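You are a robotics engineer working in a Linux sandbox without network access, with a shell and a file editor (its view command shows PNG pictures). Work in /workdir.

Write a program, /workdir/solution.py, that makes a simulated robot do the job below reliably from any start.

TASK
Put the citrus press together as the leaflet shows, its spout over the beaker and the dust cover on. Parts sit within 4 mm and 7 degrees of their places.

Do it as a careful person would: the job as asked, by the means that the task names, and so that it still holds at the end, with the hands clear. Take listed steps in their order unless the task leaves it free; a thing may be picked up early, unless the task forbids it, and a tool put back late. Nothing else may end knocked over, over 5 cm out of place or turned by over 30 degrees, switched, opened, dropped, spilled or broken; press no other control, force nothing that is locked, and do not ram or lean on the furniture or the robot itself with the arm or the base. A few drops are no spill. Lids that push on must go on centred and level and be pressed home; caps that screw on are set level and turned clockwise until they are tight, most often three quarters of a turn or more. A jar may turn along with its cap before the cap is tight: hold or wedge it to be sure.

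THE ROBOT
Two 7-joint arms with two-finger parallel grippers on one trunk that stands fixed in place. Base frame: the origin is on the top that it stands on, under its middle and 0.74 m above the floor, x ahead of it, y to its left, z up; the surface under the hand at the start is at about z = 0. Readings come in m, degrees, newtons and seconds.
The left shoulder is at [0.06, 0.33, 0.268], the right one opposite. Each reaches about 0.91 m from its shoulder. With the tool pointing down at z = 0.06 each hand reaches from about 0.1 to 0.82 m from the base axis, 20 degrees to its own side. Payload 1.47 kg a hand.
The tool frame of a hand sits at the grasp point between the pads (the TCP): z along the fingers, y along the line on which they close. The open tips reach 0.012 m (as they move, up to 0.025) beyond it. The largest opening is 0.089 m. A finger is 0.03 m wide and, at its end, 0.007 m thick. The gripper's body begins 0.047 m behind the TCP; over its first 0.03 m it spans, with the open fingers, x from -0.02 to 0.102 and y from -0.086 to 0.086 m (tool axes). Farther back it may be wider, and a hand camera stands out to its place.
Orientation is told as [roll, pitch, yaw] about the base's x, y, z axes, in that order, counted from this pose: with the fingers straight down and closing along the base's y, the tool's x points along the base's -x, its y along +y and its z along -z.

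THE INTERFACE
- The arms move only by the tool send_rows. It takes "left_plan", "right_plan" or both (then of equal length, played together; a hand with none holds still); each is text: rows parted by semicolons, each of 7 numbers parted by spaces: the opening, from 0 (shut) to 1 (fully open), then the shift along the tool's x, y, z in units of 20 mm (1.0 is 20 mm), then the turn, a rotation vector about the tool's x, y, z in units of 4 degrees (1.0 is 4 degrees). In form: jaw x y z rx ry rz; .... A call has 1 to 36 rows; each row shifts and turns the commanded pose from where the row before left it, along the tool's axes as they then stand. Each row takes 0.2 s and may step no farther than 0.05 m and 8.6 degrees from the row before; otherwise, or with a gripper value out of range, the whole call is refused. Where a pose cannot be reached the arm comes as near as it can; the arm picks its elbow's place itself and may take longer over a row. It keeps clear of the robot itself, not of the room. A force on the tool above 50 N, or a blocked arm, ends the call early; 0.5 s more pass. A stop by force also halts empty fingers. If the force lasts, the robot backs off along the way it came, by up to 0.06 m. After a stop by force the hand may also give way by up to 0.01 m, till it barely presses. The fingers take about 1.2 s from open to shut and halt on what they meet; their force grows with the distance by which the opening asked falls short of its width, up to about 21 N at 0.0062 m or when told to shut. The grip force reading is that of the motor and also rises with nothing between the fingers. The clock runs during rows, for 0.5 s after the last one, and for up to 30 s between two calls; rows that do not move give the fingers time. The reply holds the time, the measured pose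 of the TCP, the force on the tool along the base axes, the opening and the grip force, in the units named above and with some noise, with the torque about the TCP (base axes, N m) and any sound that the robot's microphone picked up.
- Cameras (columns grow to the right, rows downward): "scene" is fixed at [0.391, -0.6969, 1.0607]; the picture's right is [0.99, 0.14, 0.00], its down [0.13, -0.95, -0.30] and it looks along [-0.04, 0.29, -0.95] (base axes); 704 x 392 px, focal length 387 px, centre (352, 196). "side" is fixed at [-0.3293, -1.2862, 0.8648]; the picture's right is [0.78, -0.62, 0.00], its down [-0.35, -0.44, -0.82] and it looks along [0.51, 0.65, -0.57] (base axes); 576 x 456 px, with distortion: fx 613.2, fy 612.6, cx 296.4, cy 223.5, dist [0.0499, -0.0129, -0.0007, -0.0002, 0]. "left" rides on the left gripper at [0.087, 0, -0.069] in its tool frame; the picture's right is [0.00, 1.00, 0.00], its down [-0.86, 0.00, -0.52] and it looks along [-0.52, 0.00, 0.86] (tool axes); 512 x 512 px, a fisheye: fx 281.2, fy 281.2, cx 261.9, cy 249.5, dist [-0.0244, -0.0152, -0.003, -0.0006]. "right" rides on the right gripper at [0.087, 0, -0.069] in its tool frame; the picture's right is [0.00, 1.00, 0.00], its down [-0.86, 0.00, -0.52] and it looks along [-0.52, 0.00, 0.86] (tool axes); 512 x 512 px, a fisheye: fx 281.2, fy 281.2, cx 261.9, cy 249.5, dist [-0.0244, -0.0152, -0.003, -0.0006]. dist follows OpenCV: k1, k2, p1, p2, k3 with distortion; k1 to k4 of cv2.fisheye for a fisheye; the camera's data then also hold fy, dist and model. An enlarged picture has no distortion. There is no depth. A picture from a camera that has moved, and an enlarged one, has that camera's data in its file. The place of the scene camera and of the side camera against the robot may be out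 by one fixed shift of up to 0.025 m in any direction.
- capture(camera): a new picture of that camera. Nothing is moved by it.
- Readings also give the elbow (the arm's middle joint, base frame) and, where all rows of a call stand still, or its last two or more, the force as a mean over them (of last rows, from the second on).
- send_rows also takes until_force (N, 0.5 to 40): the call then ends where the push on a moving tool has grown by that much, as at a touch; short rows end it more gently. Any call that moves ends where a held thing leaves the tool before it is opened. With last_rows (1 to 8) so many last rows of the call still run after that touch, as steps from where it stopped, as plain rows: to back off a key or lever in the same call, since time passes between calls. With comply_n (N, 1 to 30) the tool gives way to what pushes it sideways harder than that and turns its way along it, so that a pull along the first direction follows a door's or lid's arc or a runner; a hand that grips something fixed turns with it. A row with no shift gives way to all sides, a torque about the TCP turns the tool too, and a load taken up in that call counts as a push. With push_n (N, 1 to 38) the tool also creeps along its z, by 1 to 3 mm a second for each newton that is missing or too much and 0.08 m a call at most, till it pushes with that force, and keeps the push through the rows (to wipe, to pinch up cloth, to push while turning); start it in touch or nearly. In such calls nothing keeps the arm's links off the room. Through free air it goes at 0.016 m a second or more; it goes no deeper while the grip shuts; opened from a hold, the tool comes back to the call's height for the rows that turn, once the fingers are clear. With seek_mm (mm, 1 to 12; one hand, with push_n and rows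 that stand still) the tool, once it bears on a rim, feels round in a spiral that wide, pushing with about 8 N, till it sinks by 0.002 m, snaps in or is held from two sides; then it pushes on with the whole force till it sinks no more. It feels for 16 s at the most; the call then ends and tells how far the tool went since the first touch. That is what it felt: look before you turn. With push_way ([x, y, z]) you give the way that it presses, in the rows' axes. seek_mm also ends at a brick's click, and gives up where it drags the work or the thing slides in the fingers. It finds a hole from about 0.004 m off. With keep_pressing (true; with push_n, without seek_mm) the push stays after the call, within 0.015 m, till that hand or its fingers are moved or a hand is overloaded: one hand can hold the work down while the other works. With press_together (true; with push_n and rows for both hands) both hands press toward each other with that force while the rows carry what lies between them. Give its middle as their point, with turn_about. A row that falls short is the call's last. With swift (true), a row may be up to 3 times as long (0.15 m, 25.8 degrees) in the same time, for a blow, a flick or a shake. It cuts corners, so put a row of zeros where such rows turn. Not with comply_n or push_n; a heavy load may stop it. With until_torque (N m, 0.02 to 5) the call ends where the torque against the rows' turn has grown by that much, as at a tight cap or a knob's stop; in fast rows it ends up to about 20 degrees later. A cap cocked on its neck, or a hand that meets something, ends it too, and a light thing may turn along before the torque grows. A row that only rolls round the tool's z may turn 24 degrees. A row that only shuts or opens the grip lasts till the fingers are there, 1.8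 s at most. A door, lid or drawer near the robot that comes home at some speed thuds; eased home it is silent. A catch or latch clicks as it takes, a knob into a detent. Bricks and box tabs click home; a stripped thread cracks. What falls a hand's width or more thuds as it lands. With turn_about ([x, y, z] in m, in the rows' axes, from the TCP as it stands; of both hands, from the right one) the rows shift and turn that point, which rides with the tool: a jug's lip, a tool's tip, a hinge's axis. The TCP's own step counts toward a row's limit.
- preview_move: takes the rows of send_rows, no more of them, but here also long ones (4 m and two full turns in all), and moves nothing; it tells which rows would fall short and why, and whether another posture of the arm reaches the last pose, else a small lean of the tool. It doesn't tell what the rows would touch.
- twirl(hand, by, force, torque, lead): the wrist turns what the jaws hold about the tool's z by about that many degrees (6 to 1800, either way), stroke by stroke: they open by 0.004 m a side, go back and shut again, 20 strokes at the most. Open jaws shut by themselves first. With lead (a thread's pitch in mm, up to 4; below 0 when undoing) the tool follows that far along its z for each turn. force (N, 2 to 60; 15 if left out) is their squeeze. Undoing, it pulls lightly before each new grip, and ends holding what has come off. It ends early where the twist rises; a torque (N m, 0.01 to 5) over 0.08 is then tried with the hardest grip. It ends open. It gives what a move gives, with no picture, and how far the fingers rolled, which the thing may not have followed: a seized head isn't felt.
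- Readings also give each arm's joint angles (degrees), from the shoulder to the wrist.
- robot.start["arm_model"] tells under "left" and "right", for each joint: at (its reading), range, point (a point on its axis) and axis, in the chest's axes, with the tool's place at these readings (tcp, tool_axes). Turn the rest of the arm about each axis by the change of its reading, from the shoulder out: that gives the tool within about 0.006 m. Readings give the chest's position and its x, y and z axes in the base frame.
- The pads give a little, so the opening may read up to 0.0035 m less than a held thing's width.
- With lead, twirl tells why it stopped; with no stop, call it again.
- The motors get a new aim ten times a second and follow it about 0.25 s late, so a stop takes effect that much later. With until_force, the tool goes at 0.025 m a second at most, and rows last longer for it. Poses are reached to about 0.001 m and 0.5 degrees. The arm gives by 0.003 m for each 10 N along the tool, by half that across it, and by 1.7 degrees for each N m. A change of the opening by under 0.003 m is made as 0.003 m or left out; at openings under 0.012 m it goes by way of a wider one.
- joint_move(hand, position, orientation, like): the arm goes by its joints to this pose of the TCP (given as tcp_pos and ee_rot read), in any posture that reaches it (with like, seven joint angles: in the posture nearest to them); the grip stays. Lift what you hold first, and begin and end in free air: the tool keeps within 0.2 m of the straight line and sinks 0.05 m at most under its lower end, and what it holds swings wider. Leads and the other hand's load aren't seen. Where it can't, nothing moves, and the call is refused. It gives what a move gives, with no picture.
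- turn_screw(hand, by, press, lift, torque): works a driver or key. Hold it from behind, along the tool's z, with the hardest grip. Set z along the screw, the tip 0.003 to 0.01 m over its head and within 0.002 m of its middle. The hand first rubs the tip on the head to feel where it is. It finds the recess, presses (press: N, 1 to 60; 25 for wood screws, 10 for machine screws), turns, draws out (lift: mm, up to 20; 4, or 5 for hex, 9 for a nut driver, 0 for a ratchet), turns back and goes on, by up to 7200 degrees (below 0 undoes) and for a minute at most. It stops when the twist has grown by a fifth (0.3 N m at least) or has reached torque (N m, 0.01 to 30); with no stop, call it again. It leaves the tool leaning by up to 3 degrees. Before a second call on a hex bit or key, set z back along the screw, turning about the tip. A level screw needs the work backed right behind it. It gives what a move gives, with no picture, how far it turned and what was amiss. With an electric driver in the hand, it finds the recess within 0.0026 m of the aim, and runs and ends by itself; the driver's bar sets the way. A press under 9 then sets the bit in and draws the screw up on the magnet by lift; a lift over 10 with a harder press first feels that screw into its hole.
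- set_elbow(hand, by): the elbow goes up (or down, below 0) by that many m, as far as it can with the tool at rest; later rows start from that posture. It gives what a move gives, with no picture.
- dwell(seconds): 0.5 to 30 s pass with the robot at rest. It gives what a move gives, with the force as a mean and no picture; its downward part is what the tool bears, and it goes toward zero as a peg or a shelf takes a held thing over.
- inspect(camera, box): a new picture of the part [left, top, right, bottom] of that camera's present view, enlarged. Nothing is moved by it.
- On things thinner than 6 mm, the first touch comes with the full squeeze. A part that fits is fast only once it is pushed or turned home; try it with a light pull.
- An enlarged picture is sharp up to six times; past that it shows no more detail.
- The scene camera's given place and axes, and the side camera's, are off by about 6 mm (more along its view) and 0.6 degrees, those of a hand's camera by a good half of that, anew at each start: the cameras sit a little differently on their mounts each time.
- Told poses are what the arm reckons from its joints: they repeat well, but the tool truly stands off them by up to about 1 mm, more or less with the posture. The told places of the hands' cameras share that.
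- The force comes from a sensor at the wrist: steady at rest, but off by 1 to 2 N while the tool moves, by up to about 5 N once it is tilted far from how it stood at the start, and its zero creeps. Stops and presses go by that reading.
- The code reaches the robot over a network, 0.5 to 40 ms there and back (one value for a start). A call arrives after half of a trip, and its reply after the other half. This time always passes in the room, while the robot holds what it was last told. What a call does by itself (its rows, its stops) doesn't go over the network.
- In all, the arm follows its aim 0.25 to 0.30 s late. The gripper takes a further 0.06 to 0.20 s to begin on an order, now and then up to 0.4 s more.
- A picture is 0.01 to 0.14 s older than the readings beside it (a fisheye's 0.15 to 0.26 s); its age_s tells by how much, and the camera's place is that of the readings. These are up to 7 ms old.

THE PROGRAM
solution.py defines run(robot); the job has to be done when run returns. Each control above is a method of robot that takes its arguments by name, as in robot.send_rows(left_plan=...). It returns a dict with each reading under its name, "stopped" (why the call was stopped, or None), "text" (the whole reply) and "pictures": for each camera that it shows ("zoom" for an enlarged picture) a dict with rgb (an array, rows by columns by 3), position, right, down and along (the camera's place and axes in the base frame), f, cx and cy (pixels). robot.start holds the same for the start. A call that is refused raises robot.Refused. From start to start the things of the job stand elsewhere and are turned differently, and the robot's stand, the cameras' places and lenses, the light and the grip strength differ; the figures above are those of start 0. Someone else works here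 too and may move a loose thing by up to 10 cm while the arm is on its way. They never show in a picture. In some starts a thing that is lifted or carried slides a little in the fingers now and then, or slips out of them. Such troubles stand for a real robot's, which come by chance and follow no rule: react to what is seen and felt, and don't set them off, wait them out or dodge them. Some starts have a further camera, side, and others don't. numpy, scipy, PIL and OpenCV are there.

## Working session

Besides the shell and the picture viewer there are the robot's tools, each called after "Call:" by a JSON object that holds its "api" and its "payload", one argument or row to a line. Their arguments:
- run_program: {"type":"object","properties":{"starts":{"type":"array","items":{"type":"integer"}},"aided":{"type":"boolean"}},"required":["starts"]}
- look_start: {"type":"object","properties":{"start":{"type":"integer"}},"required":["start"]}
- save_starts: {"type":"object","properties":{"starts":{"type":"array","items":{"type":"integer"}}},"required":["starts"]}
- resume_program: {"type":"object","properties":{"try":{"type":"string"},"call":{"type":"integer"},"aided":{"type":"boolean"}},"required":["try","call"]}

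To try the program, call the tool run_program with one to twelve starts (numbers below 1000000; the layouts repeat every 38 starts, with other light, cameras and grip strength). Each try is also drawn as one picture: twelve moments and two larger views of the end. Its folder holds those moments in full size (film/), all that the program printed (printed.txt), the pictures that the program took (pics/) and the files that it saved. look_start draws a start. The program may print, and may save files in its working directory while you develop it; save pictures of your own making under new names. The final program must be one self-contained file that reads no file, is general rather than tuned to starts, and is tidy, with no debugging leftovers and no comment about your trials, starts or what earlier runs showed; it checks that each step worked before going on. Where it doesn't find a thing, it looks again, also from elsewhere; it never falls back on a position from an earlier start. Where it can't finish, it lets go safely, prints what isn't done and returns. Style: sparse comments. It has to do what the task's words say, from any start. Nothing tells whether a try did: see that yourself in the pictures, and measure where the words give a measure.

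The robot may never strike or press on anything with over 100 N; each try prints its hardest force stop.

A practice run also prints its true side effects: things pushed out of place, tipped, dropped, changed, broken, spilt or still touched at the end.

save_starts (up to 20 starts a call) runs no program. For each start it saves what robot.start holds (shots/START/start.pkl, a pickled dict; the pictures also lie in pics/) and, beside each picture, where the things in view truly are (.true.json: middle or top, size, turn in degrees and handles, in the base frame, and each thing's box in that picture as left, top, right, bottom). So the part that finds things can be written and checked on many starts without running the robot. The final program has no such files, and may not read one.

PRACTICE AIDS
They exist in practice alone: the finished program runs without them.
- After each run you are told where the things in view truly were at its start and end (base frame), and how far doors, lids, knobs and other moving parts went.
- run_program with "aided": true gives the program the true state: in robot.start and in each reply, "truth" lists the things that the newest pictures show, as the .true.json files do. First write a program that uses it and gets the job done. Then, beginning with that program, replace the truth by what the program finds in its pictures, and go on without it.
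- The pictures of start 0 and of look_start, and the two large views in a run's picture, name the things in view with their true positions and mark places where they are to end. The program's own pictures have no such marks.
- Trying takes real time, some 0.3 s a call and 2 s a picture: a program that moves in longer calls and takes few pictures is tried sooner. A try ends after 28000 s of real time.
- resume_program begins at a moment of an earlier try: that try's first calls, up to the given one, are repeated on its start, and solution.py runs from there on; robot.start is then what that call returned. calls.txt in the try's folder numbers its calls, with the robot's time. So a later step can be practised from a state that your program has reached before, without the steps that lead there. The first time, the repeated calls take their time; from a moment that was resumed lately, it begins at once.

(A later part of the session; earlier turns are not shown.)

```bash
cd /workdir; cat src/30_vision.py
```

```text
# ---------------------------------------------------------------- seeing

FAIR = 0.3
TABLE = np.array([[-0.04, -1.0], [0.72, 1.0]])
FLAT = np.array([20 * MM, 20 * MM, 0, 0, 0, 0.5])
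STEADY = np.array([2 * MM, 2 * MM, 0, 0, 0, 0.002])
TURNING = np.array([0.2 * MM, 0.2 * MM, 0, 0, 0, 0.1])
FREE = np.array([4 * MM] * 3 + [0.1] * 3)
TUMBLING = np.array([8 * MM] * 3 + [0.25] * 3)
SLIDING = np.array([3 * MM, 0.5 * MM, 3 * MM, 0, 0, 0])
ROCKING = np.array([3 * MM, 0.5 * MM, 3 * MM, 0.01, 0.08, 0.02])
MOUNT_PLAY = np.array([4 * MM] * 3 + [0.008] * 3)
ARM_PLAY = np.array([0.15 * MM] * 3 + [0.0003] * 3)


def ramp(v, a, b):
    return np.clip((v - a) / (b - a), 0, 1)


# red and blue against green, brightness (all as logs against the table) and texture
COLOURS = {
    'dark': lambda r, b, l, t: ramp(l, -0.2, -0.7) * ramp(abs(r) + abs(b), 0.45, 0.3),
    'green': lambda r, b, l, t: ramp(r, -0.06, -0.18) * ramp(b, -0.06, -0.2),
    'blue': lambda r, b, l, t: ramp(r, -0.1, -0.22) * ramp(b, -0.03, 0.05),
    'yellow': lambda r, b, l, t: ramp(b, -0.3, -0.7) * ramp(r, -0.15, 0) * ramp(r, 0.42, 0.3),
    'orange': lambda r, b, l, t: ramp(b, -0.3, -0.6) * ramp(r, 0.28, 0.42),
    'cream': lambda r, b, l, t: ramp(b, -0.02, -0.08) * ramp(b, -0.35, -0.25) * ramp(l, -0.4, 0) * ramp(r, -0.08, 0),
    'metal': lambda r, b, l, t: ramp(t, 0.25, 0.6) * ramp(abs(r) + abs(b), 0.25, 0.12) * ramp(l, -0.9, -0.5),
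    'vivid': lambda r, b, l, t: np.maximum(ramp(np.hypot(r, b), 0.25, 0.45), ramp(l, -0.7, -0.95)),
}


def grid(lo, hi, step):
    x, y = np.meshgrid(np.arange(lo[0], hi[0] + 1e-9, step), np.arange(lo[1], hi[1] + 1e-9, step), indexing='ij')
    return np.stack([x, y, 0 * x], -1)


def on_table(P):
    return (P[..., :2] > TABLE[0]).all(-1) & (P[..., :2] < TABLE[1]).all(-1)


def spun(T, yaw, point=(0, 0, 0)):
    """T turned about the upright through one of its points."""
    A = frame(*apply(T, point))
    return A @ frame(yaw=yaw) @ inv(A) @ T


def nudged(T, x, axes=np.eye(4), point=(0, 0, 0)):
    """T shifted and turned about one of its points, along the given axes."""
    A = axes.copy()
    A[:3, 3] = apply(T, point)
    return A @ twist(x) @ inv(A) @ T


def tint(view):
    if 'tint' not in view.fields:
        L = np.log(cv2.GaussianBlur(view.rgb.astype(np.float32), (0, 0), 1.0) + 10)
        uv = grid((4, 4), (view.w, view.h), 12)[..., :2].reshape(-1, 2)
        bare = view.inside(uv) & on_table(view.on_plane(uv, 0)) & (view.sample(view.unhidden(), uv) > 0)
        L -= np.median(view.sample(L, uv[bare] if bare.any() else uv), 0)
        gx, gy, noise = view.gradients()
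        e = norm(np.hypot(gx, gy))
        texture = cv2.GaussianBlur(e / (e + 3 * noise), (0, 0), 3)
        view.fields['tint'] = L[..., 0] - L[..., 1], L[..., 2] - L[..., 1], L.mean(2), texture
    return view.fields['tint']


def colour_map(view, colour):
    if colour not in view.fields:
        view.fields[colour] = COLOURS[colour](*tint(view)).astype(np.float32)
    return view.fields[colour]


def in_sight(view, P, hiding=()):
    d = norm(P - view.eye)
    return view.inside(view.project(P)) & (depth_to([*view.hand, *hiding], view.eye, (P - view.eye) / d[:, None]) > d)


def colour_match(view, name, T, hiding=()):
    """How much of the part's outline is filled with its colour, less the share of that colour just outside."""
    shape, middle = PAINTED[name], apply(T, PAINTED[name].middle)
    r = 1.5 * shape.radius * view.scale(middle)
    uv = (view.project(middle) + grid((-r, -r), (r, r), r / 20)[..., :2])
    rays = view.rays(uv.reshape(-1, 2))
    own = depth_to([(shape, T)], view.eye, rays).reshape(uv.shape[:2])
    other = depth_to([*view.hand, *hiding], view.eye, rays).reshape(uv.shape[:2])
    body = np.isfinite(own).astype(np.uint8)
    inner = (own < other) & view.inside(uv)
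    outer = (cv2.dilate(body, np.ones((7, 7))) > cv2.dilate(body, np.ones((3, 3)))) & np.isinf(other) & view.inside(uv)
    if inner.sum() < 0.3 * body.sum() + 1:
        return 0.0
    value = view.sample(colour_map(view, PARTS[name].colour), uv)
    return max(0.0, value[inner].mean() - 0.7 * value[outer].sum() / (outer.sum() + 1))


def best_shift(views, shape, T, shifts, step, hiding):
    """The score and the pose for that one of the shifts where the shape's edges lie best along those seen."""
    score = np.zeros(len(shifts))
    for view in views:
        P, D = view.visible_edges(shape, T, hiding)
        skip = len(P) // (40000 // len(shifts) + 40) + 1
        n = view.normals(T, P[::skip], D[::skip])[1]
        want = np.column_stack([n[:, 0] ** 2 - n[:, 1] ** 2, 2 * n[:, 0] * n[:, 1]])
        field = view.grain(0.6 * step * view.scale(apply(T, shape.middle)))
        seen = view.sample(field, view.project(apply(T, P[::skip]) + shifts[:, None]))
        score += skip * ((seen * want).sum(2) - 0.04).sum(1)
    return score.max(), frame(*shifts[score.argmax()]) @ T


def best_first(found):
    return sorted(found, key=lambda f: -f[0])


def search(views, shape, T, radius, step, yaws=(0,), hiding=()):
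    """For each turn, the best shift over the table: (score, pose)."""
    shifts = grid((-radius, -radius), (radius, radius), step).reshape(-1, 3)
    pivot = shape.middle * (tilt_of(T) > 10)
    return best_first(best_shift(views, shape, spun(T, yaw, pivot), shifts, step, hiding) for yaw in yaws)


def adjust(sightings, sigma, reaches):
    """The parameters (about 0, by sigma) that lay the shapes' edges on those seen, and the share found of each.

    A sighting is (view, shape, what hides it, the indices of its parameters, their map to its pose)."""
    sigma = np.array(sigma, float)
    x = np.zeros(len(sigma))
    for reach in reaches:
        H, g, support = np.eye(len(x)), -x, []
        for view, shape, hiding, index, pose in sightings:
            T = pose((x * sigma)[index])
            P, D = view.visible_edges(shape, T, hiding)
            scale = view.scale(apply(T, shape.middle))
            uv, n = view.normals(T, P, D)
            pixels = max(reach * scale, 1.6)
            offset, strength = view.match(uv, n, pixels)
            J = np.zeros((len(P), len(x)))
            for i in np.array(index)[sigma[index] > 0]:
                moved = pose((x * sigma + 1e-5 * (np.arange(len(x)) == i))[index])
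                J[:, i] = ((view.project(apply(moved, P)) - uv) * n).sum(1) * sigma[i] / 1e-5
            w = strength / (1 + (offset / (0.4 * pixels)) ** 2) / (1 + (0.5 * MM * scale) ** 2)
            H, g = H + J.T @ (J * w[:, None]), g + J.T @ (w * offset)
            found = np.sqrt(strength) * (abs(offset) < 0.7 + 0.35 * MM * scale)
            support.append(found.sum() / (len(P) + 8 - 0.6 * (view.glare(uv) & (found == 0)).sum()))
        x += np.linalg.solve(H, g)
    return x * sigma, np.array(support)


def fit(views, shape, T, hiding=(), sigma=FLAT, reach=3 * MM, axes=None, point=(0, 0, 0)):
    """The pose near T that the edges show, and their share that supports it in each view."""
    if axes is None:
        axes = T if tilt_of(T) < 10 else np.eye(4)
    x, support = adjust([(v, shape, hiding, list(range(6)), lambda x: nudged(T, x, axes, point)) for v in views],
                        sigma, np.geomspace(reach, 0.7 * MM, 6))
    return nudged(T, x, axes, point), support


def refind(view, shape, T, hiding, radius, yaws=(0,), sigma=FLAT):
    """The best supported pose within the radius of T, and that support."""
    starts = [T] + [U for _, U in search([view], shape, T, radius, max(radius / 7, MM), yaws, hiding)[:2]]
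    U, support = max((fit([view], shape, U, hiding, sigma, 2.5 * MM) for U in starts), key=lambda f: f[1][0])
    return U, support[0]


def fit_turn(view, name, T, hiding=()):
    """T turned about its axis to where the part's spout or blades show, and their support; 1 for other parts."""
    if name not in KEYS or tilt_of(T) > 20:
        return T, 1.0
    key, hull = KEYS[name]
    fits = (fit([view], key, T @ frame(yaw=a), [*hiding, (hull, T)], TURNING, 2 * MM, T) for a in range(-12, 13, 2))
    U, support = max(fits, key=lambda f: f[1][0])
    return U, support[0]


def fit_held(view, name, hand, hold, usual):
    """The pose of a held part and its support. The part is sought lower, then tilted, while that is less than usual."""
    pinch, best = apply(inv(hold), (0, 0, 0.018)), (None, -1)
    for tilt, slide in itertools.product((None, 0, -0.12, 0.12, -0.25, 0.25), (0, 3, 6, 9, 12, -3, 16)):
        T, sigma = nudged(hand @ hold, (0, 0, slide * MM, 0, tilt or 0, 0), hand, pinch), SLIDING if tilt is None else ROCKING
        for _ in range(1 + (name in KEYS)):
            T, support = fit([view], SHAPES[name], T, (), sigma, 2.5 * MM, hand, pinch)
            T, key = fit_turn(view, name, T)
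        score = (support[0] - 0.03 * (tilt is not None)) * (key > FAIR)
        if score > best[1]:
            best = T, score
        if best[1] >= 0.87 * usual:
            break
    return best


def fit_in_depth(view, shape, T):
    """The pose as one picture shows it by itself, the height left free."""
    return max((fit([view], shape, lifted(T, z * MM), (), FLAT + (0, 0, 8 * MM, 0, 0, 0), 4 * MM) for z in (0, -7, 7)),
               key=lambda f: f[1][0])


def align(sightings, bodies):
    """Rough corrections to the mounts that make the (view, name, pose) sightings of each body agree."""
    def residuals(x):
        mounts, places = x[:12].reshape(2, 6), dict(zip(bodies, x[12:].reshape(-1, 2)))
        errors = [(mounts / MOUNT_PLAY).ravel()]
        for view, name, T in sightings:
            shape, rest = bodies[name]
            p = apply(T, shape.middle)
            moved = view.pose @ twist(mounts[SIDES.index(view.side)]) @ inv(view.pose)
            e, ray = apply(moved, p) - apply(rest, shape.middle) - (*places[name], 0), p - view.eye
            errors.append((e - (1 - shape.radius / norm(ray)) * ray * (e @ ray) / (ray @ ray)) / MM)
        return np.concatenate(errors)

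    x = least_squares(residuals, np.zeros(12 + 2 * len(bodies)), loss='soft_l1', x_scale=MM).x
    return x[:12].reshape(2, 6), x[12:].reshape(-1, 2)


def calibrate(sightings, bodies, views):
    """Mend the views' mounts by (view, name, pose) sightings of still bodies; gives their poses and the support."""
    mounts, places = align(sightings, bodies)
    poses = {name: frame(*place) @ bodies[name][1] for name, place in zip(bodies, places)}
    blocks = [*SIDES, *bodies, *views]
    sigma = np.concatenate([MOUNT_PLAY] * len(SIDES) + [FLAT] * len(bodies) + [ARM_PLAY] * len(views))

    def sighting(view, name):
        def pose(x):
            return view.pose @ inv(view.pose @ twist(x[:6] + x[12:])) @ nudged(poses[name], x[6:12])
        return view, bodies[name][0], (), [6 * blocks.index(b) + i for b in (view.side, name, view) for i in range(6)], pose

    for reach in (4 * MM, 2.5 * MM, 0):
        for view in views:
            view.set_mount(view.mount @ twist(mounts[SIDES.index(view.side)]))
        if reach:
            x, support = adjust([sighting(v, n) for v, n, _ in sightings], sigma, np.geomspace(reach, 0.7 * MM, 7))
            mounts = x = x.reshape(-1, 6)
            poses = {name: nudged(T, x[blocks.index(name)]) for name, T in poses.items()}
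    return poses, support


def seeds(view, name, height, count):
    """Places on the table where the part's colour gathers."""
    part, step = PARTS[name], 4 * MM
    G = grid(*TABLE, step) + (0, 0, height)
    uv = view.project(G)
    value = view.sample(colour_map(view, part.colour) * view.unhidden(), uv) * view.inside(uv)
    size = part.blob * MM / step
    value = cv2.GaussianBlur(value, (0, 0), 0.5 * size) - 0.8 * cv2.GaussianBlur(value, (0, 0), 1.3 * size)
    peaks = (value >= cv2.dilate(value, np.ones((int(size) * 2 + 1,) * 2))) & (value > 0.06)
    return G[peaks][np.argsort(-value[peaks])][:count] * (1, 1, 0)


def showing(views, point, hiding):
    return [v for v in views if in_sight(v, point + 0.01 * np.vstack([np.eye(3), -np.eye(3)]), hiding).sum() > 3]


def quality(views, name, T, support, hiding):
    """The edges' support and the colour's match as one figure; near and clear views count most."""
    P = apply(T, SHAPES[name].points)
    weight = [v.scale(P.mean(0)) ** 4 * (1.02 - v.glare(v.project(P)).mean()) ** 2 for v in views]
    return np.average(support * np.sqrt([colour_match(v, name, T, hiding) for v in views]), weights=weight)


def judge(views, name, T, radius, hiding=()):
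    """The quality and the pose of the best match for the part standing near T."""
    shape, yaws, middle = SHAPES[name], PARTS[name].yaws, apply(T, PAINTED[name].middle)
    views = showing(views, middle, hiding)
    if not views:
        return 0.0, T
    step = max(radius / 7, 1.2 / max(v.scale(middle) for v in views))
    T = search(views, shape, T, radius, step, yaws, hiding)[0][1]
    if max(colour_match(v, name, T, hiding) for v in views) < 0.08:
        return 0.0, T
    if len(yaws) > 1:
        T = search(views, shape, T, 2 * step, 0.7 * step, range(-8, 9, 2), hiding)[0][1]
    T, support = fit(views, shape, T, hiding, reach=max(1.5 * step, 3 * MM))
    return quality(views, name, T, support, hiding), T


def detect(view, name, hiding):
    """Every likely pose of the part standing on the table, by one picture: (quality, pose, view)."""
    middle = PAINTED[name].middle
    found = [(*judge([view], name, frame(*(p - middle * (1, 1, 0))), PARTS[name].slack * MM, hiding), view)
             for p in seeds(view, name, middle[2], 2 if PARTS[name].blob > 40 else 5)]
    return [f for f in found if f[0] > 0.12]


def clusters(name, found):
    """Sightings grouped by place, the weightiest group first and each with its best sighting first."""
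    groups = []
    for f in best_first(found):
        for group in groups:
            if norm(apply(f[1] - group[0][1], PAINTED[name].middle)) < 0.02:
                group.append(f)
                break
        else:
            groups.append([f])
    return sorted(groups, key=lambda g: -sum(f[0] ** 2 * 0.7 ** i for i, f in enumerate(g)))


def colour_spots(views, name, lo, hi, known):
    """(value, point) where the views agree on the part's colour at some height, known parts of that colour aside."""
    part, step, heights = PARTS[name], 4 * MM, np.arange(0.008, 0.24, 0.01)
    G, size = grid(lo, hi, step), part.blob * MM / step
    alike = [(PAINTED[n], T) for n, T in known.items() if PARTS[n].colour == part.colour]
    masks = [v.unhidden() * (1 - cv2.dilate(covered(v, alike), np.ones((5, 5)))) for v in views]
    layers = []
    for z in heights:
        marks, looks = 0.0, 0.7
        for view, mask in zip(views, masks):
            uv = view.project(G + (0, 0, z))
            seen = view.inside(uv) * view.sample(mask, uv)
            marks, looks = marks + seen * view.sample(colour_map(view, part.colour), uv), looks + seen
        near, far = (cv2.GaussianBlur(marks / looks, (0, 0), k * size) for k in (0.5, 1.3))
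        layers.append((near - 0.8 * far) * (1 - z))
    value, level = np.max(layers, 0), np.argmax(layers, 0)
    peaks = (value >= cv2.dilate(value, np.ones((int(size) * 2 + 1,) * 2))) & (value > 0.04)
    return best_first(zip(value[peaks], G[peaks] + np.outer(heights[level[peaks]], (0, 0, 1))))


def attitudes(name):
    """Orientations of the part, with its axis pointing every way."""
    for tilt in (0, 11, 22, 34, 48, 62, 76, 90, 103, 116, 132, 150, 165, 180)[:8 if name == 'paddle' else None]:
        for azimuth in np.linspace(0, 360, max(1, round(26 * math.sin(math.radians(tilt)))), endpoint=False):
            for spin in range(0, 180, 20) if name == 'paddle' else (0,):
                yield frame(yaw=azimuth) @ turn('y', tilt) @ frame(yaw=spin)


def find_fallen(views, name, point, hiding):
    """The quality and the pose of the best match for the part lying anyhow about the point."""
    shape, part, pivot = SHAPES[name], PARTS[name], PAINTED[name].middle * (0, 0, 1)
    step = max(part.slack / 5, 3) * MM
    shifts = step * np.array(list(itertools.product(range(-3, 4), repeat=3)), float)
    tried, found = [], []
    for R in attitudes(name):
        T = frame(*(point - apply(R, pivot))) @ R
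        low = apply(T, shape.points)[:, 2].min()
        T, low = lifted(T, max(-low, 0)), max(low, 0)
        tried.append(best_shift(views, shape, T, shifts[shifts[:, 2] > -low - step], step, hiding))
    starts = [T for _, T in best_first(tried)[:10]] + [tried[0][1]]
    for T in starts:
        T = best_shift(views, shape, T, shifts / 2.5, step / 2.5, hiding)[1]
        T = fit(views, shape, T, hiding, TUMBLING, 2 * step, np.eye(4), pivot)[0]
        if len(part.yaws) > 1:
            T = best_first(best_shift(views, shape, T @ frame(yaw=a), np.zeros((1, 3)), 2 * MM, hiding)
                           for a in range(0, part.yaws.stop, 4))[0][1]
        T, support = fit(views, shape, T, hiding, TUMBLING, 3 * MM, np.eye(4), pivot)
        q = quality(views, name, T, support, hiding) * (apply(T, shape.points)[:, 2].min() > -4 * MM)
        found.append((q * sum(len(v.visible_edges(shape, T, hiding)[0]) for v in views) ** 0.5, q, T))
    return best_first(found)[0][1:]


def bare_in(view, P, bodies):
    """Which points the view shows with neither the gripper nor the bodies there or close by."""
    uv, free = view.project(P), view.unhidden() * (1 - cv2.dilate(covered(view, bodies), np.ones((7, 7))))
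    return view.inside(uv) & (view.sample(free, uv) > 0)


def find_easels(views, bodies):
    """Where the leaflets stand: the middle of each one's foot, its y pointing to the back."""
    step = 4 * MM
    G = grid((0.3, -1.2), (0.7, 1.2), step)
    rise, looks = np.zeros(G.shape[:2]), np.zeros(G.shape[:2])
    for view in views:
        paper, table = (view.sample(tint(view)[2], view.project(G + d)) for d in ((0.003, 0, 0.006), (-0.009, 0, 0)))
        weight = bare_in(view, G, bodies) * view.scale(G) ** 4
        rise, looks = rise + weight * ramp(paper - table, 0.05, 0.2), looks + weight
    foot = np.where(looks > 0, rise / (looks + 1e-9), 0.3)
    j, lines, easels = np.arange(105), [], []
    for yaw in range(-12, 13):
        kernel = np.zeros((31, len(j)))
        kernel[15 - np.round((j - 52) * math.tan(math.radians(yaw))).astype(int), j] = 1 / len(j)
        lines.append(cv2.filter2D(foot, -1, kernel, borderType=cv2.BORDER_CONSTANT))
    lines = np.array(lines)
    while lines.max() > 0.55:
        k, i, j = np.unravel_index(lines.argmax(), lines.shape)
        lines[:, :, max(0, j - 100):j + 100] = 0
        T = frame(*G[i, j], k - 12 - 90) @ turn('x', -30)
        easels.append(fit(views, LEAFLET, T, bodies, reach=15 * MM)[0] @ turn('x', 30))
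    return easels


def find_clutter(views, bodies):
    """Spots where something that is none of the given bodies stands up from the table."""
    G = (grid(*TABLE, 0.01) + (0, 0, 0.05)).reshape(-1, 3)
    looks, marks = np.zeros(len(G)), np.zeros(len(G))
    for view in views:
        seen = bare_in(view, G, bodies) & (norm(G - view.eye) < 1.7 * (view.eye[2] - 0.05))
        vivid = cv2.dilate(colour_map(view, 'vivid'), np.ones((5, 5)))
        looks, marks = looks + seen, marks + seen * (view.sample(vivid, view.project(G)) > 0.5)
    return G[(marks >= 2) & (marks > 0.6 * looks), :2]
```

```bash
cd /workdir; cat src/40_arm.py src/45_plan.py; cat dev/e11.py; cat dev/sum.py
```

```text
# ---------------------------------------------------------------- the arms

SHOULDER = {'left': np.array([0.06, 0.33, 0.268]), 'right': np.array([0.06, -0.33, 0.268])}
OUTWARD = {'left': 1, 'right': -1}
OTHER = {'left': 'right', 'right': 'left'}
UPPER_ARM, FOREARM, WRIST_OFFSET, HAND_LENGTH = 0.2977, 0.3511, 0.076, 0.247
FULL_OPENING = 0.0888
DOWN = np.diag([-1.0, 1, -1, 1])
STILL = [0.0] * 6


def tool(x, y, z, yaw, lean=0.0):
    """A pose with the fingers down; a positive lean raises the camera."""
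    return frame(x, y, z, yaw) @ DOWN @ turn('y', lean)


def heading(T):
    return math.degrees(math.atan2(-T[0, 1], T[1, 1]))


def bearing(side, T):
    """Distance and direction of the tool from the shoulder, and the wrist's turn (0 to 360) against that."""
    d = T[:2, 3] - SHOULDER[side][:2]
    azimuth = math.degrees(math.atan2(d[1], d[0]))
    return norm(d), azimuth, (heading(T) - azimuth) % 360


def around(side, r, azimuth, z, wrist, lean=0.0):
    x, y = SHOULDER[side][:2] + r * np.array([math.cos(math.radians(azimuth)), math.sin(math.radians(azimuth))])
    return tool(x, y, z, azimuth + wrist, lean)


def wrist_centre(side, T):
    """The wrist's centre as seen from the shoulder, for an arm that lies in an upright plane."""
    p = T[:3, 3] - HAND_LENGTH * T[:3, 2] - SHOULDER[side]
    out = np.array([p[0], p[1], 0])
    out = out - T[:3, 2] * (out @ T[:3, 2])
    return p - WRIST_OFFSET * out / (norm(out) + 1e-9)


def plain_posture(side, T):
    """Joint angles with the elbow up and the arm in one upright plane."""
    w = wrist_centre(side, T)
    d = np.clip(norm(w), 0.14, 0.647)
    inner = math.acos((UPPER_ARM ** 2 + d * d - FOREARM ** 2) / (2 * UPPER_ARM * d))
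    j2 = math.degrees(math.atan2(norm(w[:2]), w[2]) - inner) - 10.2
    j4 = math.degrees(math.acos((d * d - UPPER_ARM ** 2 - FOREARM ** 2) / (2 * UPPER_ARM * FOREARM))) + 22.9
    azimuth = math.degrees(math.atan2(w[1], w[0]))
    pitch = math.degrees(math.atan2(T[:2, 2] @ w[:2] / norm(w[:2]), -T[2, 2]))
    j7 = (heading(T) - azimuth) % 360 - 180
    return [round(v, 1) for v in (-OUTWARD[side] * azimuth, j2, 0, j4, 0, 180 - j2 - j4 - pitch, OUTWARD[side] * j7)]


def strain(side, T):
    """0 for a pose that comes easily to the arm, more towards its limits, infinite beyond them."""
    w = wrist_centre(side, T)
    twisted = max(abs(bearing(side, T)[2] - 180), abs(plain_posture(side, T)[6]))
    if not 0.11 < norm(w) < 0.638 or twisted > 155 or norm(w[:2]) < 0.06:
        return math.inf
    return 1.5 * ramp(norm(w), 0.2, 0.11) + ramp(norm(w), 0.57, 0.64) + ramp(twisted, 100, 160) + twisted / 1000


def between(A, B, s):
    T = A @ twist([0, 0, 0, *(s * Rotation.from_matrix(A[:3, :3].T @ B[:3, :3]).as_rotvec())])
    T[:3, 3] = A[:3, 3] + s * (B[:3, 3] - A[:3, 3])
    return T


def sweep(side, A, B):
    """Poses after A up to B that go round the shoulder and keep the wrist within its range."""
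    ends = [np.array([*bearing(side, T)[:2], T[2, 3], bearing(side, T)[2]]) for T in (A, B)]
    leans = [inv(around(side, *e)) @ T for e, T in zip(ends, (A, B))]
    d = ends[1] - ends[0]
    n = int(max(gap(A, B)[0] / 0.028, abs(d[1] + d[3]) / 7.5, abs(d[3]) / 12, gap(*leans)[1] / 5)) + 1
    return [around(side, *(ends[0] + d * i / n)) @ between(*leans, i / n) for i in range(1, n + 1)]


def drawn_in(side, T):
    """A like pose at an easy distance from the shoulder and from the rest of the robot."""
    r, azimuth, wrist = bearing(side, T)
    for away in range(0, 90, 5):
        U = around(side, np.clip(r, 0.26, 0.54), azimuth + OUTWARD[side] * away, 0, wrist)
        if min(norm(U[:2, 3]), norm(U[:2, 3] - SHOULDER[OTHER[side]][:2])) > 0.23:
            break
    return U @ inv(around(side, r, azimuth, 0, wrist)) @ T


def backed(T, dz):
    """The tool drawn up by dz in the plane of its pads."""
    up = np.array([0, 0, 1.0]) - T[2, 1] * T[:3, 1]
    return frame(*(dz * up / up[2])) @ T


class Arm:
    def __init__(self, robot, side):
        self.robot, self.side = robot, side
        self.reading = robot.start
        self.opening = FULL_OPENING
        self.mount, self.calibrated, self.parked, self.glare = np.eye(4), False, False, 0.0
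        self.lens = robot.start['pictures'][side]
        self.camera = inv(self.pose) @ View(self.lens).told

    def read(self, name):
        return np.array(self.reading[self.side + '_' + name], float)

    @property
    def pose(self):
        T = frame(*self.read('tcp_pos'))
        T[:3, :3] = Rotation.from_euler('xyz', self.read('ee_rot'), degrees=True).as_matrix() @ DOWN[:3, :3]
        return T

    @property
    def width(self):
        return float(np.clip(self.read('gripper_width'), 0, FULL_OPENING))

    @property
    def handicap(self):
        return 0.25 * self.parked + 0.3 * (not self.calibrated) + 2 * self.glare

    def rows(self, poses, step, spin):
        rows, T = [], self.pose
        for goal in poses:
            d, a = gap(T, goal)
            n = max(1, math.ceil(d / step), math.ceil(a / spin))
            line = [between(T, goal, i / n) for i in range(n + 1)]
            for A, B in zip(line, line[1:]):
                D = inv(A) @ B
                rows.append([*(D[:3, 3] / 0.02), *(Rotation.from_matrix(D[:3, :3]).as_rotvec(degrees=True) / 4)])
            T = goal
        return rows

    def plan(self, rows):
        jaw = min(1.0, self.opening / FULL_OPENING)
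        return {self.side + '_plan': '; '.join(' '.join('%.4f' % v for v in (jaw, *row)) for row in rows)}

    def send(self, rows, **options):
        for i in range(0, len(rows), 36):
            self.reading = self.robot.send_rows(**self.plan(rows[i:i + 36]), **options)
            if self.reading['stopped']:
                break
        return self.reading['stopped']

    def move(self, poses, step=0.032, spin=8.0):
        return self.send(self.rows(poses, step, spin) + [STILL] * 2)

    def feel(self, T, force, step=0.005, **options):
        """Go slowly towards T and stop at a touch."""
        return self.send(self.rows([T], step, 2.0), until_force=force, **options)

    def can_follow(self, poses):
        poses = poses[::-1][::len(poses) // 30 + 1][::-1]
        try:
            return 'every row is in reach' in self.robot.preview_move(**self.plan(self.rows(poses, 10, 100)))['text']
        except self.robot.Refused:
            return False

    def swing(self, T):
        """Go to T by the joints, into the plain posture."""
        angles = Rotation.from_matrix(T[:3, :3] @ DOWN[:3, :3]).as_euler('xyz', degrees=True)
        try:
            self.reading = self.robot.joint_move(hand=self.side, position=[float(v) for v in T[:3, 3]],
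                                                 orientation=[float(v) for v in angles],
                                                 like=plain_posture(self.side, T))
        except self.robot.Refused:
            return False
        self.parked = False
        self.send([STILL] * 2)
        return gap(self.pose, T)[0] < 0.01

    def set_opening(self, opening):
        self.opening = min(opening, FULL_OPENING)
        return self.send([STILL] * 2)

    def view(self, picture):
        return View(picture, self.mount, [(gripper_shape(self.width), self.pose)], self.side)

    def picture(self):
        return self.view(self.robot.capture(camera=self.side)['pictures'][self.side])

    def close_up(self, points, margin=0.012):
        """An enlarged picture that holds the given points."""
        eye = View(self.lens)
        eye.told = self.pose @ self.camera
        eye.set_mount(self.mount)
        uv = eye.project(points)
        middle = (uv.min(0) + uv.max(0)) / 2
        half = np.ptp(uv, axis=0).max() / 2 + margin * eye.scale(np.mean(points, 0))
        half = np.clip(half, eye.w / 12, eye.w / 3)
        middle = np.clip(middle, half, np.array([eye.w, eye.h]) - half)
        box = [int(round(v)) for v in (*(middle - half), *(middle + half))]
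        return self.view(self.robot.inspect(camera=self.side, box=box)['pictures']['zoom'])


# ---------------------------------------------------------------- planning

PARKING = 115
MAST_AND_COLUMNS = [(0, 0, 0.07, 2), *((*SHOULDER[s][:2], 0.07, 2) for s in SIDES)]
ROBOT_POSTS = {OTHER[s]: np.array([*MAST_AND_COLUMNS, (*around(s, 0.075, OUTWARD[s] * (PARKING - 90), 0, 0)[:2, 3], 0.074, 2)])
               for s in SIDES}
FAR_LIMIT = 0.725
CRUISE = 0.11
LEANS = (0, -12, 12, -24, 24, -35, 35)
Grip = collections.namedtuple('Grip', 'side tool width opening lean')


def grips_from_above(pinches, leans):
    """(grip, turns): the tool in the part's frame, with the pads' lowest corner at the pinch's floor."""
    for pinch, lean in itertools.product(pinches, leans):
        R, side, width = DOWN @ turn('y', lean), -1 if lean > 0 else 1, pinch.width * MM
        beside = 15 * math.cos(math.radians(lean)) if pinch.y else max(15 - 0.45 * abs(lean), 2)
        shift = np.array([-side * beside, pinch.y, pinch.floor]) * MM - apply(R, [side * 0.015, 0, tip_reach(width)])
        yield Grip(None, frame(*shift) @ R, width, min(FULL_OPENING, width + pinch.spread * MM), lean), pinch.yaws


def grips_from_side(waist, leans):
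    """The same, with the waist somewhere near the end of the pads."""
    width = waist.width * MM
    for lean, offset, depth in itertools.product(leans, (-8, 0, 8), (4, 8)):
        G = frame(z=waist.z * MM) @ DOWN @ turn('y', lean) @ frame(offset * MM, 0, depth * MM - tip_reach(width))
        yield Grip(None, G, width, width + 0.016, lean), ANY_WAY


def grounded(name, T):
    return lifted(T, -apply(T, SHAPES[name].points)[:, 2].min())


def tipped(name, grip):
    """The part on the table, tipped about the pinch so that a steeply leaning hand stays clear."""
    tip = np.clip(grip.lean - np.clip(grip.lean, -35, 40), *np.array([-1, 1]) * WAISTS[name].tip) if name in WAISTS else 0
    return grounded(name, twist([0, 0, 0, *(-math.radians(tip) * grip.tool[:3, 1])])) if tip else np.eye(4)


def load_balls(name, hold):
    P = SHAPES[name].points[::len(SHAPES[name].points) // 50 + 1]
    P = apply(hold, np.vstack([P, P[::2] * (0.5, 0.5, 1)]))
    return np.column_stack([P, np.full(len(P), 2 * MM)])


def post_distance(W, posts):
    if not len(posts):
        return np.full(W.shape[:-1], 1.0)
    out = np.hypot(W[..., 0, None] - posts[:, 0], W[..., 1, None] - posts[:, 1]) - posts[:, 2]
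    up = W[..., 2, None] - posts[:, 3]
    return np.where((out > 0) & (up > 0), np.hypot(out, up), np.maximum(out, up)).min(-1)


def carried(poses, balls):
    poses = np.array(poses)
    return np.einsum('nij,mj->nmi', poses[:, :3, :3], balls[:, :3]) + poses[:, None, :3, 3]


def lowest(poses, balls):
    return (carried(poses, balls)[..., 2] - balls[:, 3]).min(1)


def cheapest(ways):
    return min((way[0] for way in ways), default=np.inf)


class Room:
    """What stands where: loose things in the robot's frame, fitted parts in that of the press's base."""

    def __init__(self):
        self.loose, self.fitted, self.easels, self.clutter = {}, {}, [], np.zeros((0, 2))
        self.span, self.refused = (0.0, 0.0), []

    def pose(self, name):
        return self.loose['base'] @ self.fitted[name] if name in self.fitted else self.loose[name]

    def poses(self, without=()):
        return {n: self.pose(n) for n in (*self.loose, *self.fitted) if n not in without}

    def bodies(self, without=()):
        return [(SHAPES[n], T) for n, T in self.poses(without).items()]

    def seat(self, name):
        return self.loose['base'] @ seat_of(name)

    def press(self):
        return ['base', *self.fitted]

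    def assembly(self):
        return Group([(SHAPES['base'], np.eye(4)), *((SHAPES[n], T) for n, T in self.fitted.items())])

    def posts(self, without=()):
        """Upright cylinders (x, y, radius, top) that cover the things on the table."""
        posts = [(*p, 0.007, 0.09) for p in self.clutter]
        for name, T in self.poses(without).items():
            if name in POSTS and tilt_of(T) < 8:
                posts += [(*apply(T, [x * MM, y * MM, 0])[:2], r * MM, T[2, 3] + top * MM) for x, y, r, top in POSTS[name]]
            else:
                P, middle = apply(T, SHAPES[name].points), apply(T, SHAPES[name].middle)
                posts.append((*middle[:2], norm(P[:, :2] - middle[:2]).max(), P[:, 2].max()))
        return np.array(posts).reshape(-1, 4)

    def relief(self, name):
        """Posts as above, but thin ones that follow the form of what is close to the part."""
        p = self.loose[name][:3, 3]
        near = {n: T for n, T in self.poses([name]).items() if norm(T[:2, 3] - p[:2]) < 0.17}
        G = grid(p - 0.3, p + 0.3, 3 * MM).reshape(-1, 3)
        eye = np.array([*p[:2], 20])
        top = eye[2] * (1 - depth_to([(SHAPES[n], T) for n, T in near.items()], eye, (G - eye) / norm(G - eye)[:, None]) / norm(G - eye))
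        return np.vstack([self.posts([name, *near]), np.column_stack([G[:, :2], np.full(len(G), 1.5 * MM), top])[top > 0]])

    def over_things(self, poses, balls, posts):
        """For each pose, the room between the balls and the posts or the easels."""
        W = carried(poses, balls)
        near = ((posts[:, :2] > W.min((0, 1))[:2] - 0.15) & (posts[:, :2] < W.max((0, 1))[:2] + 0.15)).all(1)
        d = post_distance(W, posts[near])
        for easel in self.easels:
            x, y, z = np.moveaxis(apply(inv(easel), W), -1, 0)
            out = np.stack([abs(x) - 0.215, np.maximum(z - 0.268, 0.5 * z - 0.866 * y - 0.006)], -1)
            d = np.minimum(d, np.where((out > 0).all(-1), norm(out), out.max(-1)))
        return (d - balls[:, 3]).min(1)

    def beside_walls(self, side, poses, balls):
        W = carried(poses, balls)
        return (np.minimum(post_distance(W, ROBOT_POSTS[side]), FAR_LIMIT - W[..., 0]) - balls[:, 3]).min(1)

    def costs(self, side, poses, opening, rise, posts):
        """How awkward it is for the hand to come down to each pose from the given height above it."""
        cost = np.array([max(strain(side, T), strain(side, backed(T, rise))) + abs(T[2, 1]) * 4
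                         if T[2, 2] < -0.3 and abs(T[2, 1]) < 0.65 else np.inf for T in poses])
        able, balls = np.flatnonzero(np.isfinite(cost)), gripper_balls(opening)
        if len(able):
            ends = [poses[i] for i in able]
            room = np.minimum(self.beside_walls(side, ends, balls), lowest(ends, balls[LINKS]))
            for dz in (0, 0.015, 0.04) if max(abs(T[2, 1]) for T in ends) > 0.08 else (0,):
                way = [backed(T, dz) for T in ends]
                room = np.minimum(room, self.over_things(way, balls, posts[posts[:, 3] > lowest(way, balls).min()]))
            cost[able] += np.where(room > 0, 4 * ramp(room, 0.004, 0) + 2 * ramp(room, 0.025, 0) ** 2 + 0.3 * ramp(room, 0.06, 0), np.inf)
        for U in (U for s, U in self.refused if s == side):
            for i in able:
                angle = gap(poses[i], U)[1]
                cost[i] += ramp(norm(poses[i][:2, 3] - U[:2, 3]), 0.16, 0.08) * (0.3 + 1.2 * ramp(angle, 50, 10) + 4 * (angle < 5))
        return cost

    def seat_costs(self, side, name, poses, width):
        rise = (SEATS[name].entry - SEATS[name].z) * MM + 0.025
        posts = self.posts([name, 'dish'] if SEATS[name].y else [name, *self.press()])
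        turns = (0, 50, 100) if name == 'small cone' else (0,)
        return np.max([self.costs(side, [spun(T, a) for T in poses], width + 0.01, rise, posts) for a in turns], 0)

    def takes(self, name, start, posts, kinds):
        """For each hand and kind of grip that can take the part at start: its grips by their turn, with their costs."""
        for kind, yaws in kinds:
            balls = gripper_balls(kind.width)
            if (norm(apply(kind.tool, balls[PALM, None, :3]) - SHAPES[name].points) < balls[PALM, 3:]).any():
                continue
            level = math.degrees(math.atan2(start[2, 1], start[2, 0])) if yaws is ANY_WAY and tilt_of(start) > 5 else 0
            tools = [frame(yaw=level + yaw) @ kind.tool for yaw in yaws]
            poses = [start @ T for T in tools]
            extra = abs(kind.lean) / 50 + 0.5 * (kind.opening > 0.08) + np.array([tilt_of(T @ DOWN) / 50 for T in poses])
            extra += np.where(lowest(poses, balls[FINGERS]) > 1.5 * MM, (name == 'paddle') * abs(wrap(np.array(yaws), 180)) / 50, np.inf)
            for side in SIDES if np.isfinite(extra).any() else ():
                cost = extra + self.costs(side, poses, kind.opening, CRUISE, posts)
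                grips = {yaw: (c, kind._replace(side=side, tool=T)) for yaw, c, T in zip(yaws, cost, tools) if np.isfinite(c)}
                if grips:
                    yield kind._replace(side=side), grips

    def put_costs(self, grip, places, posts):
        poses = [T @ grip.tool for T in places]
        clear = lowest(poses, gripper_balls(grip.width)[FINGERS]) > MM
        return np.where(clear, self.costs(grip.side, poses, grip.width + 0.012, CRUISE, posts), np.inf)

    def ways_to_seat(self, name, start, posts):
        period = SEATS[name].period // 15
        for kind, grips in self.takes(name, start, posts, grips_from_above(PINCHES[name], LEANS[:3])):
            put = self.seat_costs(kind.side, name, [self.seat(name) @ frame(yaw=a) @ kind.tool for a in ANY_WAY], kind.width)
            yield from ((cost + put[yaw // 15 % period::period].min(), grip, None) for yaw, (cost, grip) in grips.items())

    def ways_to_stand(self, name, start, posts, spots):
        """Ways to stand the part on one of the (cost, spot) places."""
        others = self.posts([name])
        kinds = [*grips_from_above(PINCHES[name] + SPARE_PINCHES.get(name, []), LEANS)] if tilt_of(start) < 80 else []
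        if name in WAISTS and tilt_of(start) > 45:
            kinds += grips_from_side(WAISTS[name], (-75, -65, -55, -45, 45, 55, 65, 75, 85))
        for kind, grips in self.takes(name, start, posts, kinds):
            rest = tipped(name, kind)
            put, spot = min(((self.put_costs(kind, [spot @ frame(yaw=a) @ rest for a in ANY_WAY], others).min() + further, spot)
                             for further, spot in spots), key=lambda p: p[0], default=(np.inf, None))
            yield from ((cost + put + 1.5, grip, spot) for cost, grip in grips.values())

    def ways_to_lay(self, name, start, posts, spots):
        """Ways to lay a fallen part down again, turned so that it can be stood up from there."""
        others, lying = self.posts([name]), grounded(name, frame(*-apply(start, SHAPES[name].middle)) @ start)
        places = [spot @ frame(yaw=yaw) @ lying for _, spot in spots[:4] for yaw in range(0, 360, 60)]
        onward = np.array([cheapest(self.ways_to_stand(name, T, others, spots[:1])) for T in places])
        leans = np.round(tilt_of(start) + np.array([-24, 0, 24]))
        for _, grips in self.takes(name, start, posts, grips_from_side(WAISTS[name], [*leans, *-leans])):
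            cost, grip = min(grips.values(), key=lambda g: g[0])
            put = self.put_costs(grip, places, others) + onward
            yield cost + put.min(), grip, places[np.argmin(put)]

    def free_spots(self, name, near):
        """Bare places on the table, the roomy ones between the press and the given pose first."""
        G = grid((0.16, self.span[0]), (0.52, self.span[1]), 0.02).reshape(-1, 3)
        ball = np.array([[0, 0, 0, norm(SHAPES[name].points[:, :2]).max()]])
        poses = [frame(*p) for p in G]
        room = self.over_things(poses, ball, np.vstack([self.posts([name]), MAST_AND_COLUMNS + np.array([0, 0, 0.11, 0])]) + (0, 0, 0, 1))
        cost = 3 * ramp(room, 0.06, 0.01) + 2 * norm(G - self.loose['base'][:3, 3]) + 2 * norm(G - near[:3, 3])
        spots = []
        for i in np.argsort(cost):
            if room[i] > 0.015 and all(norm(G[i] - T[:3, 3]) > 0.07 for T in spots):
                spots.append(poses[i])
        return spots

    def ways(self, name, handicap, aside):
        """(cost, grip, place), best first: straight to the seat with no place, or to a place to go on from."""
        start, others = self.loose[name], self.posts([name])
        posts = others if stands(start) else self.relief(name)
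        ways = [] if aside or tilt_of(start) > 4 else [*self.ways_to_seat(name, start, posts)]
        if cheapest(ways) > 2.5 + 3 * (not stands(start)):
            spots = [(min(cheapest(self.ways_to_seat(name, T, others)), 6), T) for T in self.free_spots(name, start)[:6]]
            ways += self.ways_to_stand(name, start, posts, spots)
            if cheapest(ways) > 8 and name in WAISTS and tilt_of(start) > 60:
                ways += self.ways_to_lay(name, start, posts, spots)
        return sorted((w for w in ways if np.isfinite(w[0])), key=lambda w: w[0] + handicap[w[1].side])

    def course(self, side, A, B, balls):
        """Poses from A to B that go round the robot, or None."""
        courses = [[A, B]]
        if gap(A, B)[0] > 0.08 or gap(A, B)[1] > 20:
            a, b = drawn_in(side, A), drawn_in(side, B)
            courses = [[A, *out, a, b, *back, B] for out, back in itertools.product(*(
                ([], [frame(0.1) @ T], [frame(0.18) @ T]) for T in (A, B)))] + courses
        least = min(0, self.beside_walls(side, [A, B], balls).min()) - MM
        for margin in (0, 0.007):
            for stops in courses:
                poses = [A] + [T for a, b in zip(stops, stops[1:]) if max(gap(a, b)) > 1e-3 for T in sweep(side, a, b)]
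                if self.beside_walls(side, poses, balls).min() > least - margin:
                    return poses
        return None

    def route(self, side, A, B, balls):
        """Poses from A to B that rise first and pass over everything, or None."""
        poses = self.course(side, A, B, balls)
        if not poses:
            return None
        posts, z = self.posts(), np.array([T[2, 3] for T in poses])
        need = np.maximum(z + CRUISE - lowest(poses, balls), min(A[2, 3], B[2, 3]))
        for _ in range(40):
            tight = self.over_things([lifted(T, dz) for T, dz in zip(poses, need - z)], balls, posts) < 0.018
            need += 0.01 * tight
            if not tight.any():
                break
        need = np.maximum(need, z)
        need = np.minimum(np.maximum.accumulate(need), np.maximum.accumulate(need[::-1])[::-1])
        steps = abs(np.subtract.outer(np.arange(len(z)), np.arange(len(z))))
        need = (need - 0.016 * np.maximum(steps - 1, 0)).max(1)
        poses = [lifted(T, dz) for T, dz in zip(poses, need - z)]
        return poses[:1] + poses + poses[-1:] + [B]
import sys
sys.argv=sys.argv[:1]
exec(open('dev/fake.py').read().split("if __name__")[0])
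rows=[]
for k in range(20):
    tr=truth(k); P={N[n]:tpose(t) for n,t in tr.items() if n in N}
    for n,T in P.items():
        for s in SIDES:
            r=norm(T[:2,3]-SHOULDER[s][:2])
            if r<0.16: rows.append((round(r,3),k,n,s))

R=Room(); R.span=(-0.6,0.1)
for name,tilt in (('beaker',90),('spindle',90),('small cone',114),('large cone',112),('large cone',100),('dish',180),('dish',90),('paddle',90),('cover',80)):
    for yaw in (0,90,180):
        R.loose={'base':frame(0.43,0.1,0,-90)}
        T=frame(0.38,-0.35,0,yaw)@turn('y',tilt); R.loose[name]=T=lifted(T,-apply(T,SHAPES[name].points)[:,2].min())
        t0=time.time(); W=R.ways(name,{'left':0,'right':0},False)
        b={}
        for c,g,s in W: b.setdefault(('%d' if s is None or stands(s) else 'lay%d')%g.lean,round(c,1))
        print(name,tilt,yaw,'%.0fs'%(time.time()-t0),{k:float(v) for k,v in b.items()})
import sys,re,glob
import numpy as np
SE={'dish':(-102,6,0),'beaker':(-102,10,0),'spindle':(0,103,90),'bowl':(0,95,360),'strainer':(0,126,0),'paddle':(0,134,180),'small cone':(0,146,90),'large cone':(0,149,0),'cover':(0,140,0)}
for run in sys.argv[1:]:
    try: L=open(run+'/log.txt').read().splitlines()
    except Exception as e: print(run,'no log'); continue
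    print('==',run,L[-1][:14])
    for l in L:
        if ' DONE' in l:
            o=[]; bad=False
            for n,x,y,z,a,t in re.findall(r'([a-z][a-z ]*)REL\[(\S+) (\S+) (\S+) y(\S+) t(\d+)',l.split('DONE ')[1]):
                Y,Z,p=SE[n.strip()]; d=np.linalg.norm([float(x),float(y)-Y,float(z)-Z]); w=(float(a)+p/2)%p-p/2 if p else 0
                b=d>4 or abs(w)>7 or int(t)>7; bad|=b
                o.append('%s %.1f%s%s%s'%(n.strip()[:5],d,'/%d°'%w if p else '',' t'+t if int(t) else '','!!' if b else ''))
            print('  BAD' if bad else '  ok',', '.join(o)); continue
        m=re.search(r'load .* (\S+)/(\S+) width \S+ \((.*)\|(.*)\) ERR\[(\S+) (\S+) ([^ \]]+)',l)
        if m:
            sh=np.linalg.norm([float(v) for v in m[3].split()]); er=np.hypot(float(m[5]),float(m[6]))
            if sh>2.5 or er>1.8 or abs(float(m[7]))>2.2 or float(m[1])<0.8*float(m[2]): print('  ',l[:170])
            continue
        m=re.search(r'review [a-z ]+ \[([^\]]*)\] \(([^|]*)\|',l)
        if m:
            if max(map(float,m[1].split()))<0.45 or np.linalg.norm([float(v) for v in m[2].split()])>1.2: print('  ',l[:170])
            continue
        m=re.search(r'(look [a-z ]+|SEATED [a-z ]+|press) (0\.\d+)',l)
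        if m and float(m[2])<0.4: print('  ',l[:170]); continue
        m=re.search(r'found [a-z ]+ \[\((\S+),.*?(ERR\[(\S+) (\S+)|False|$)',l)
        if m and (not m[3] or np.hypot(float(m[3]),float(m[4]))>7 or float(m[1])<0.2): print('  ',l[:170]); continue
        if re.search(r'MISHAP|STOP|heard|NOT SEATED|FAILED|preview|REFUSED|WAY.*\[|pushed|after|found [a-z ]+ \[\]|NOTE|LOCATED|spots|fallen|track',l): print('  ',l[:190])
```

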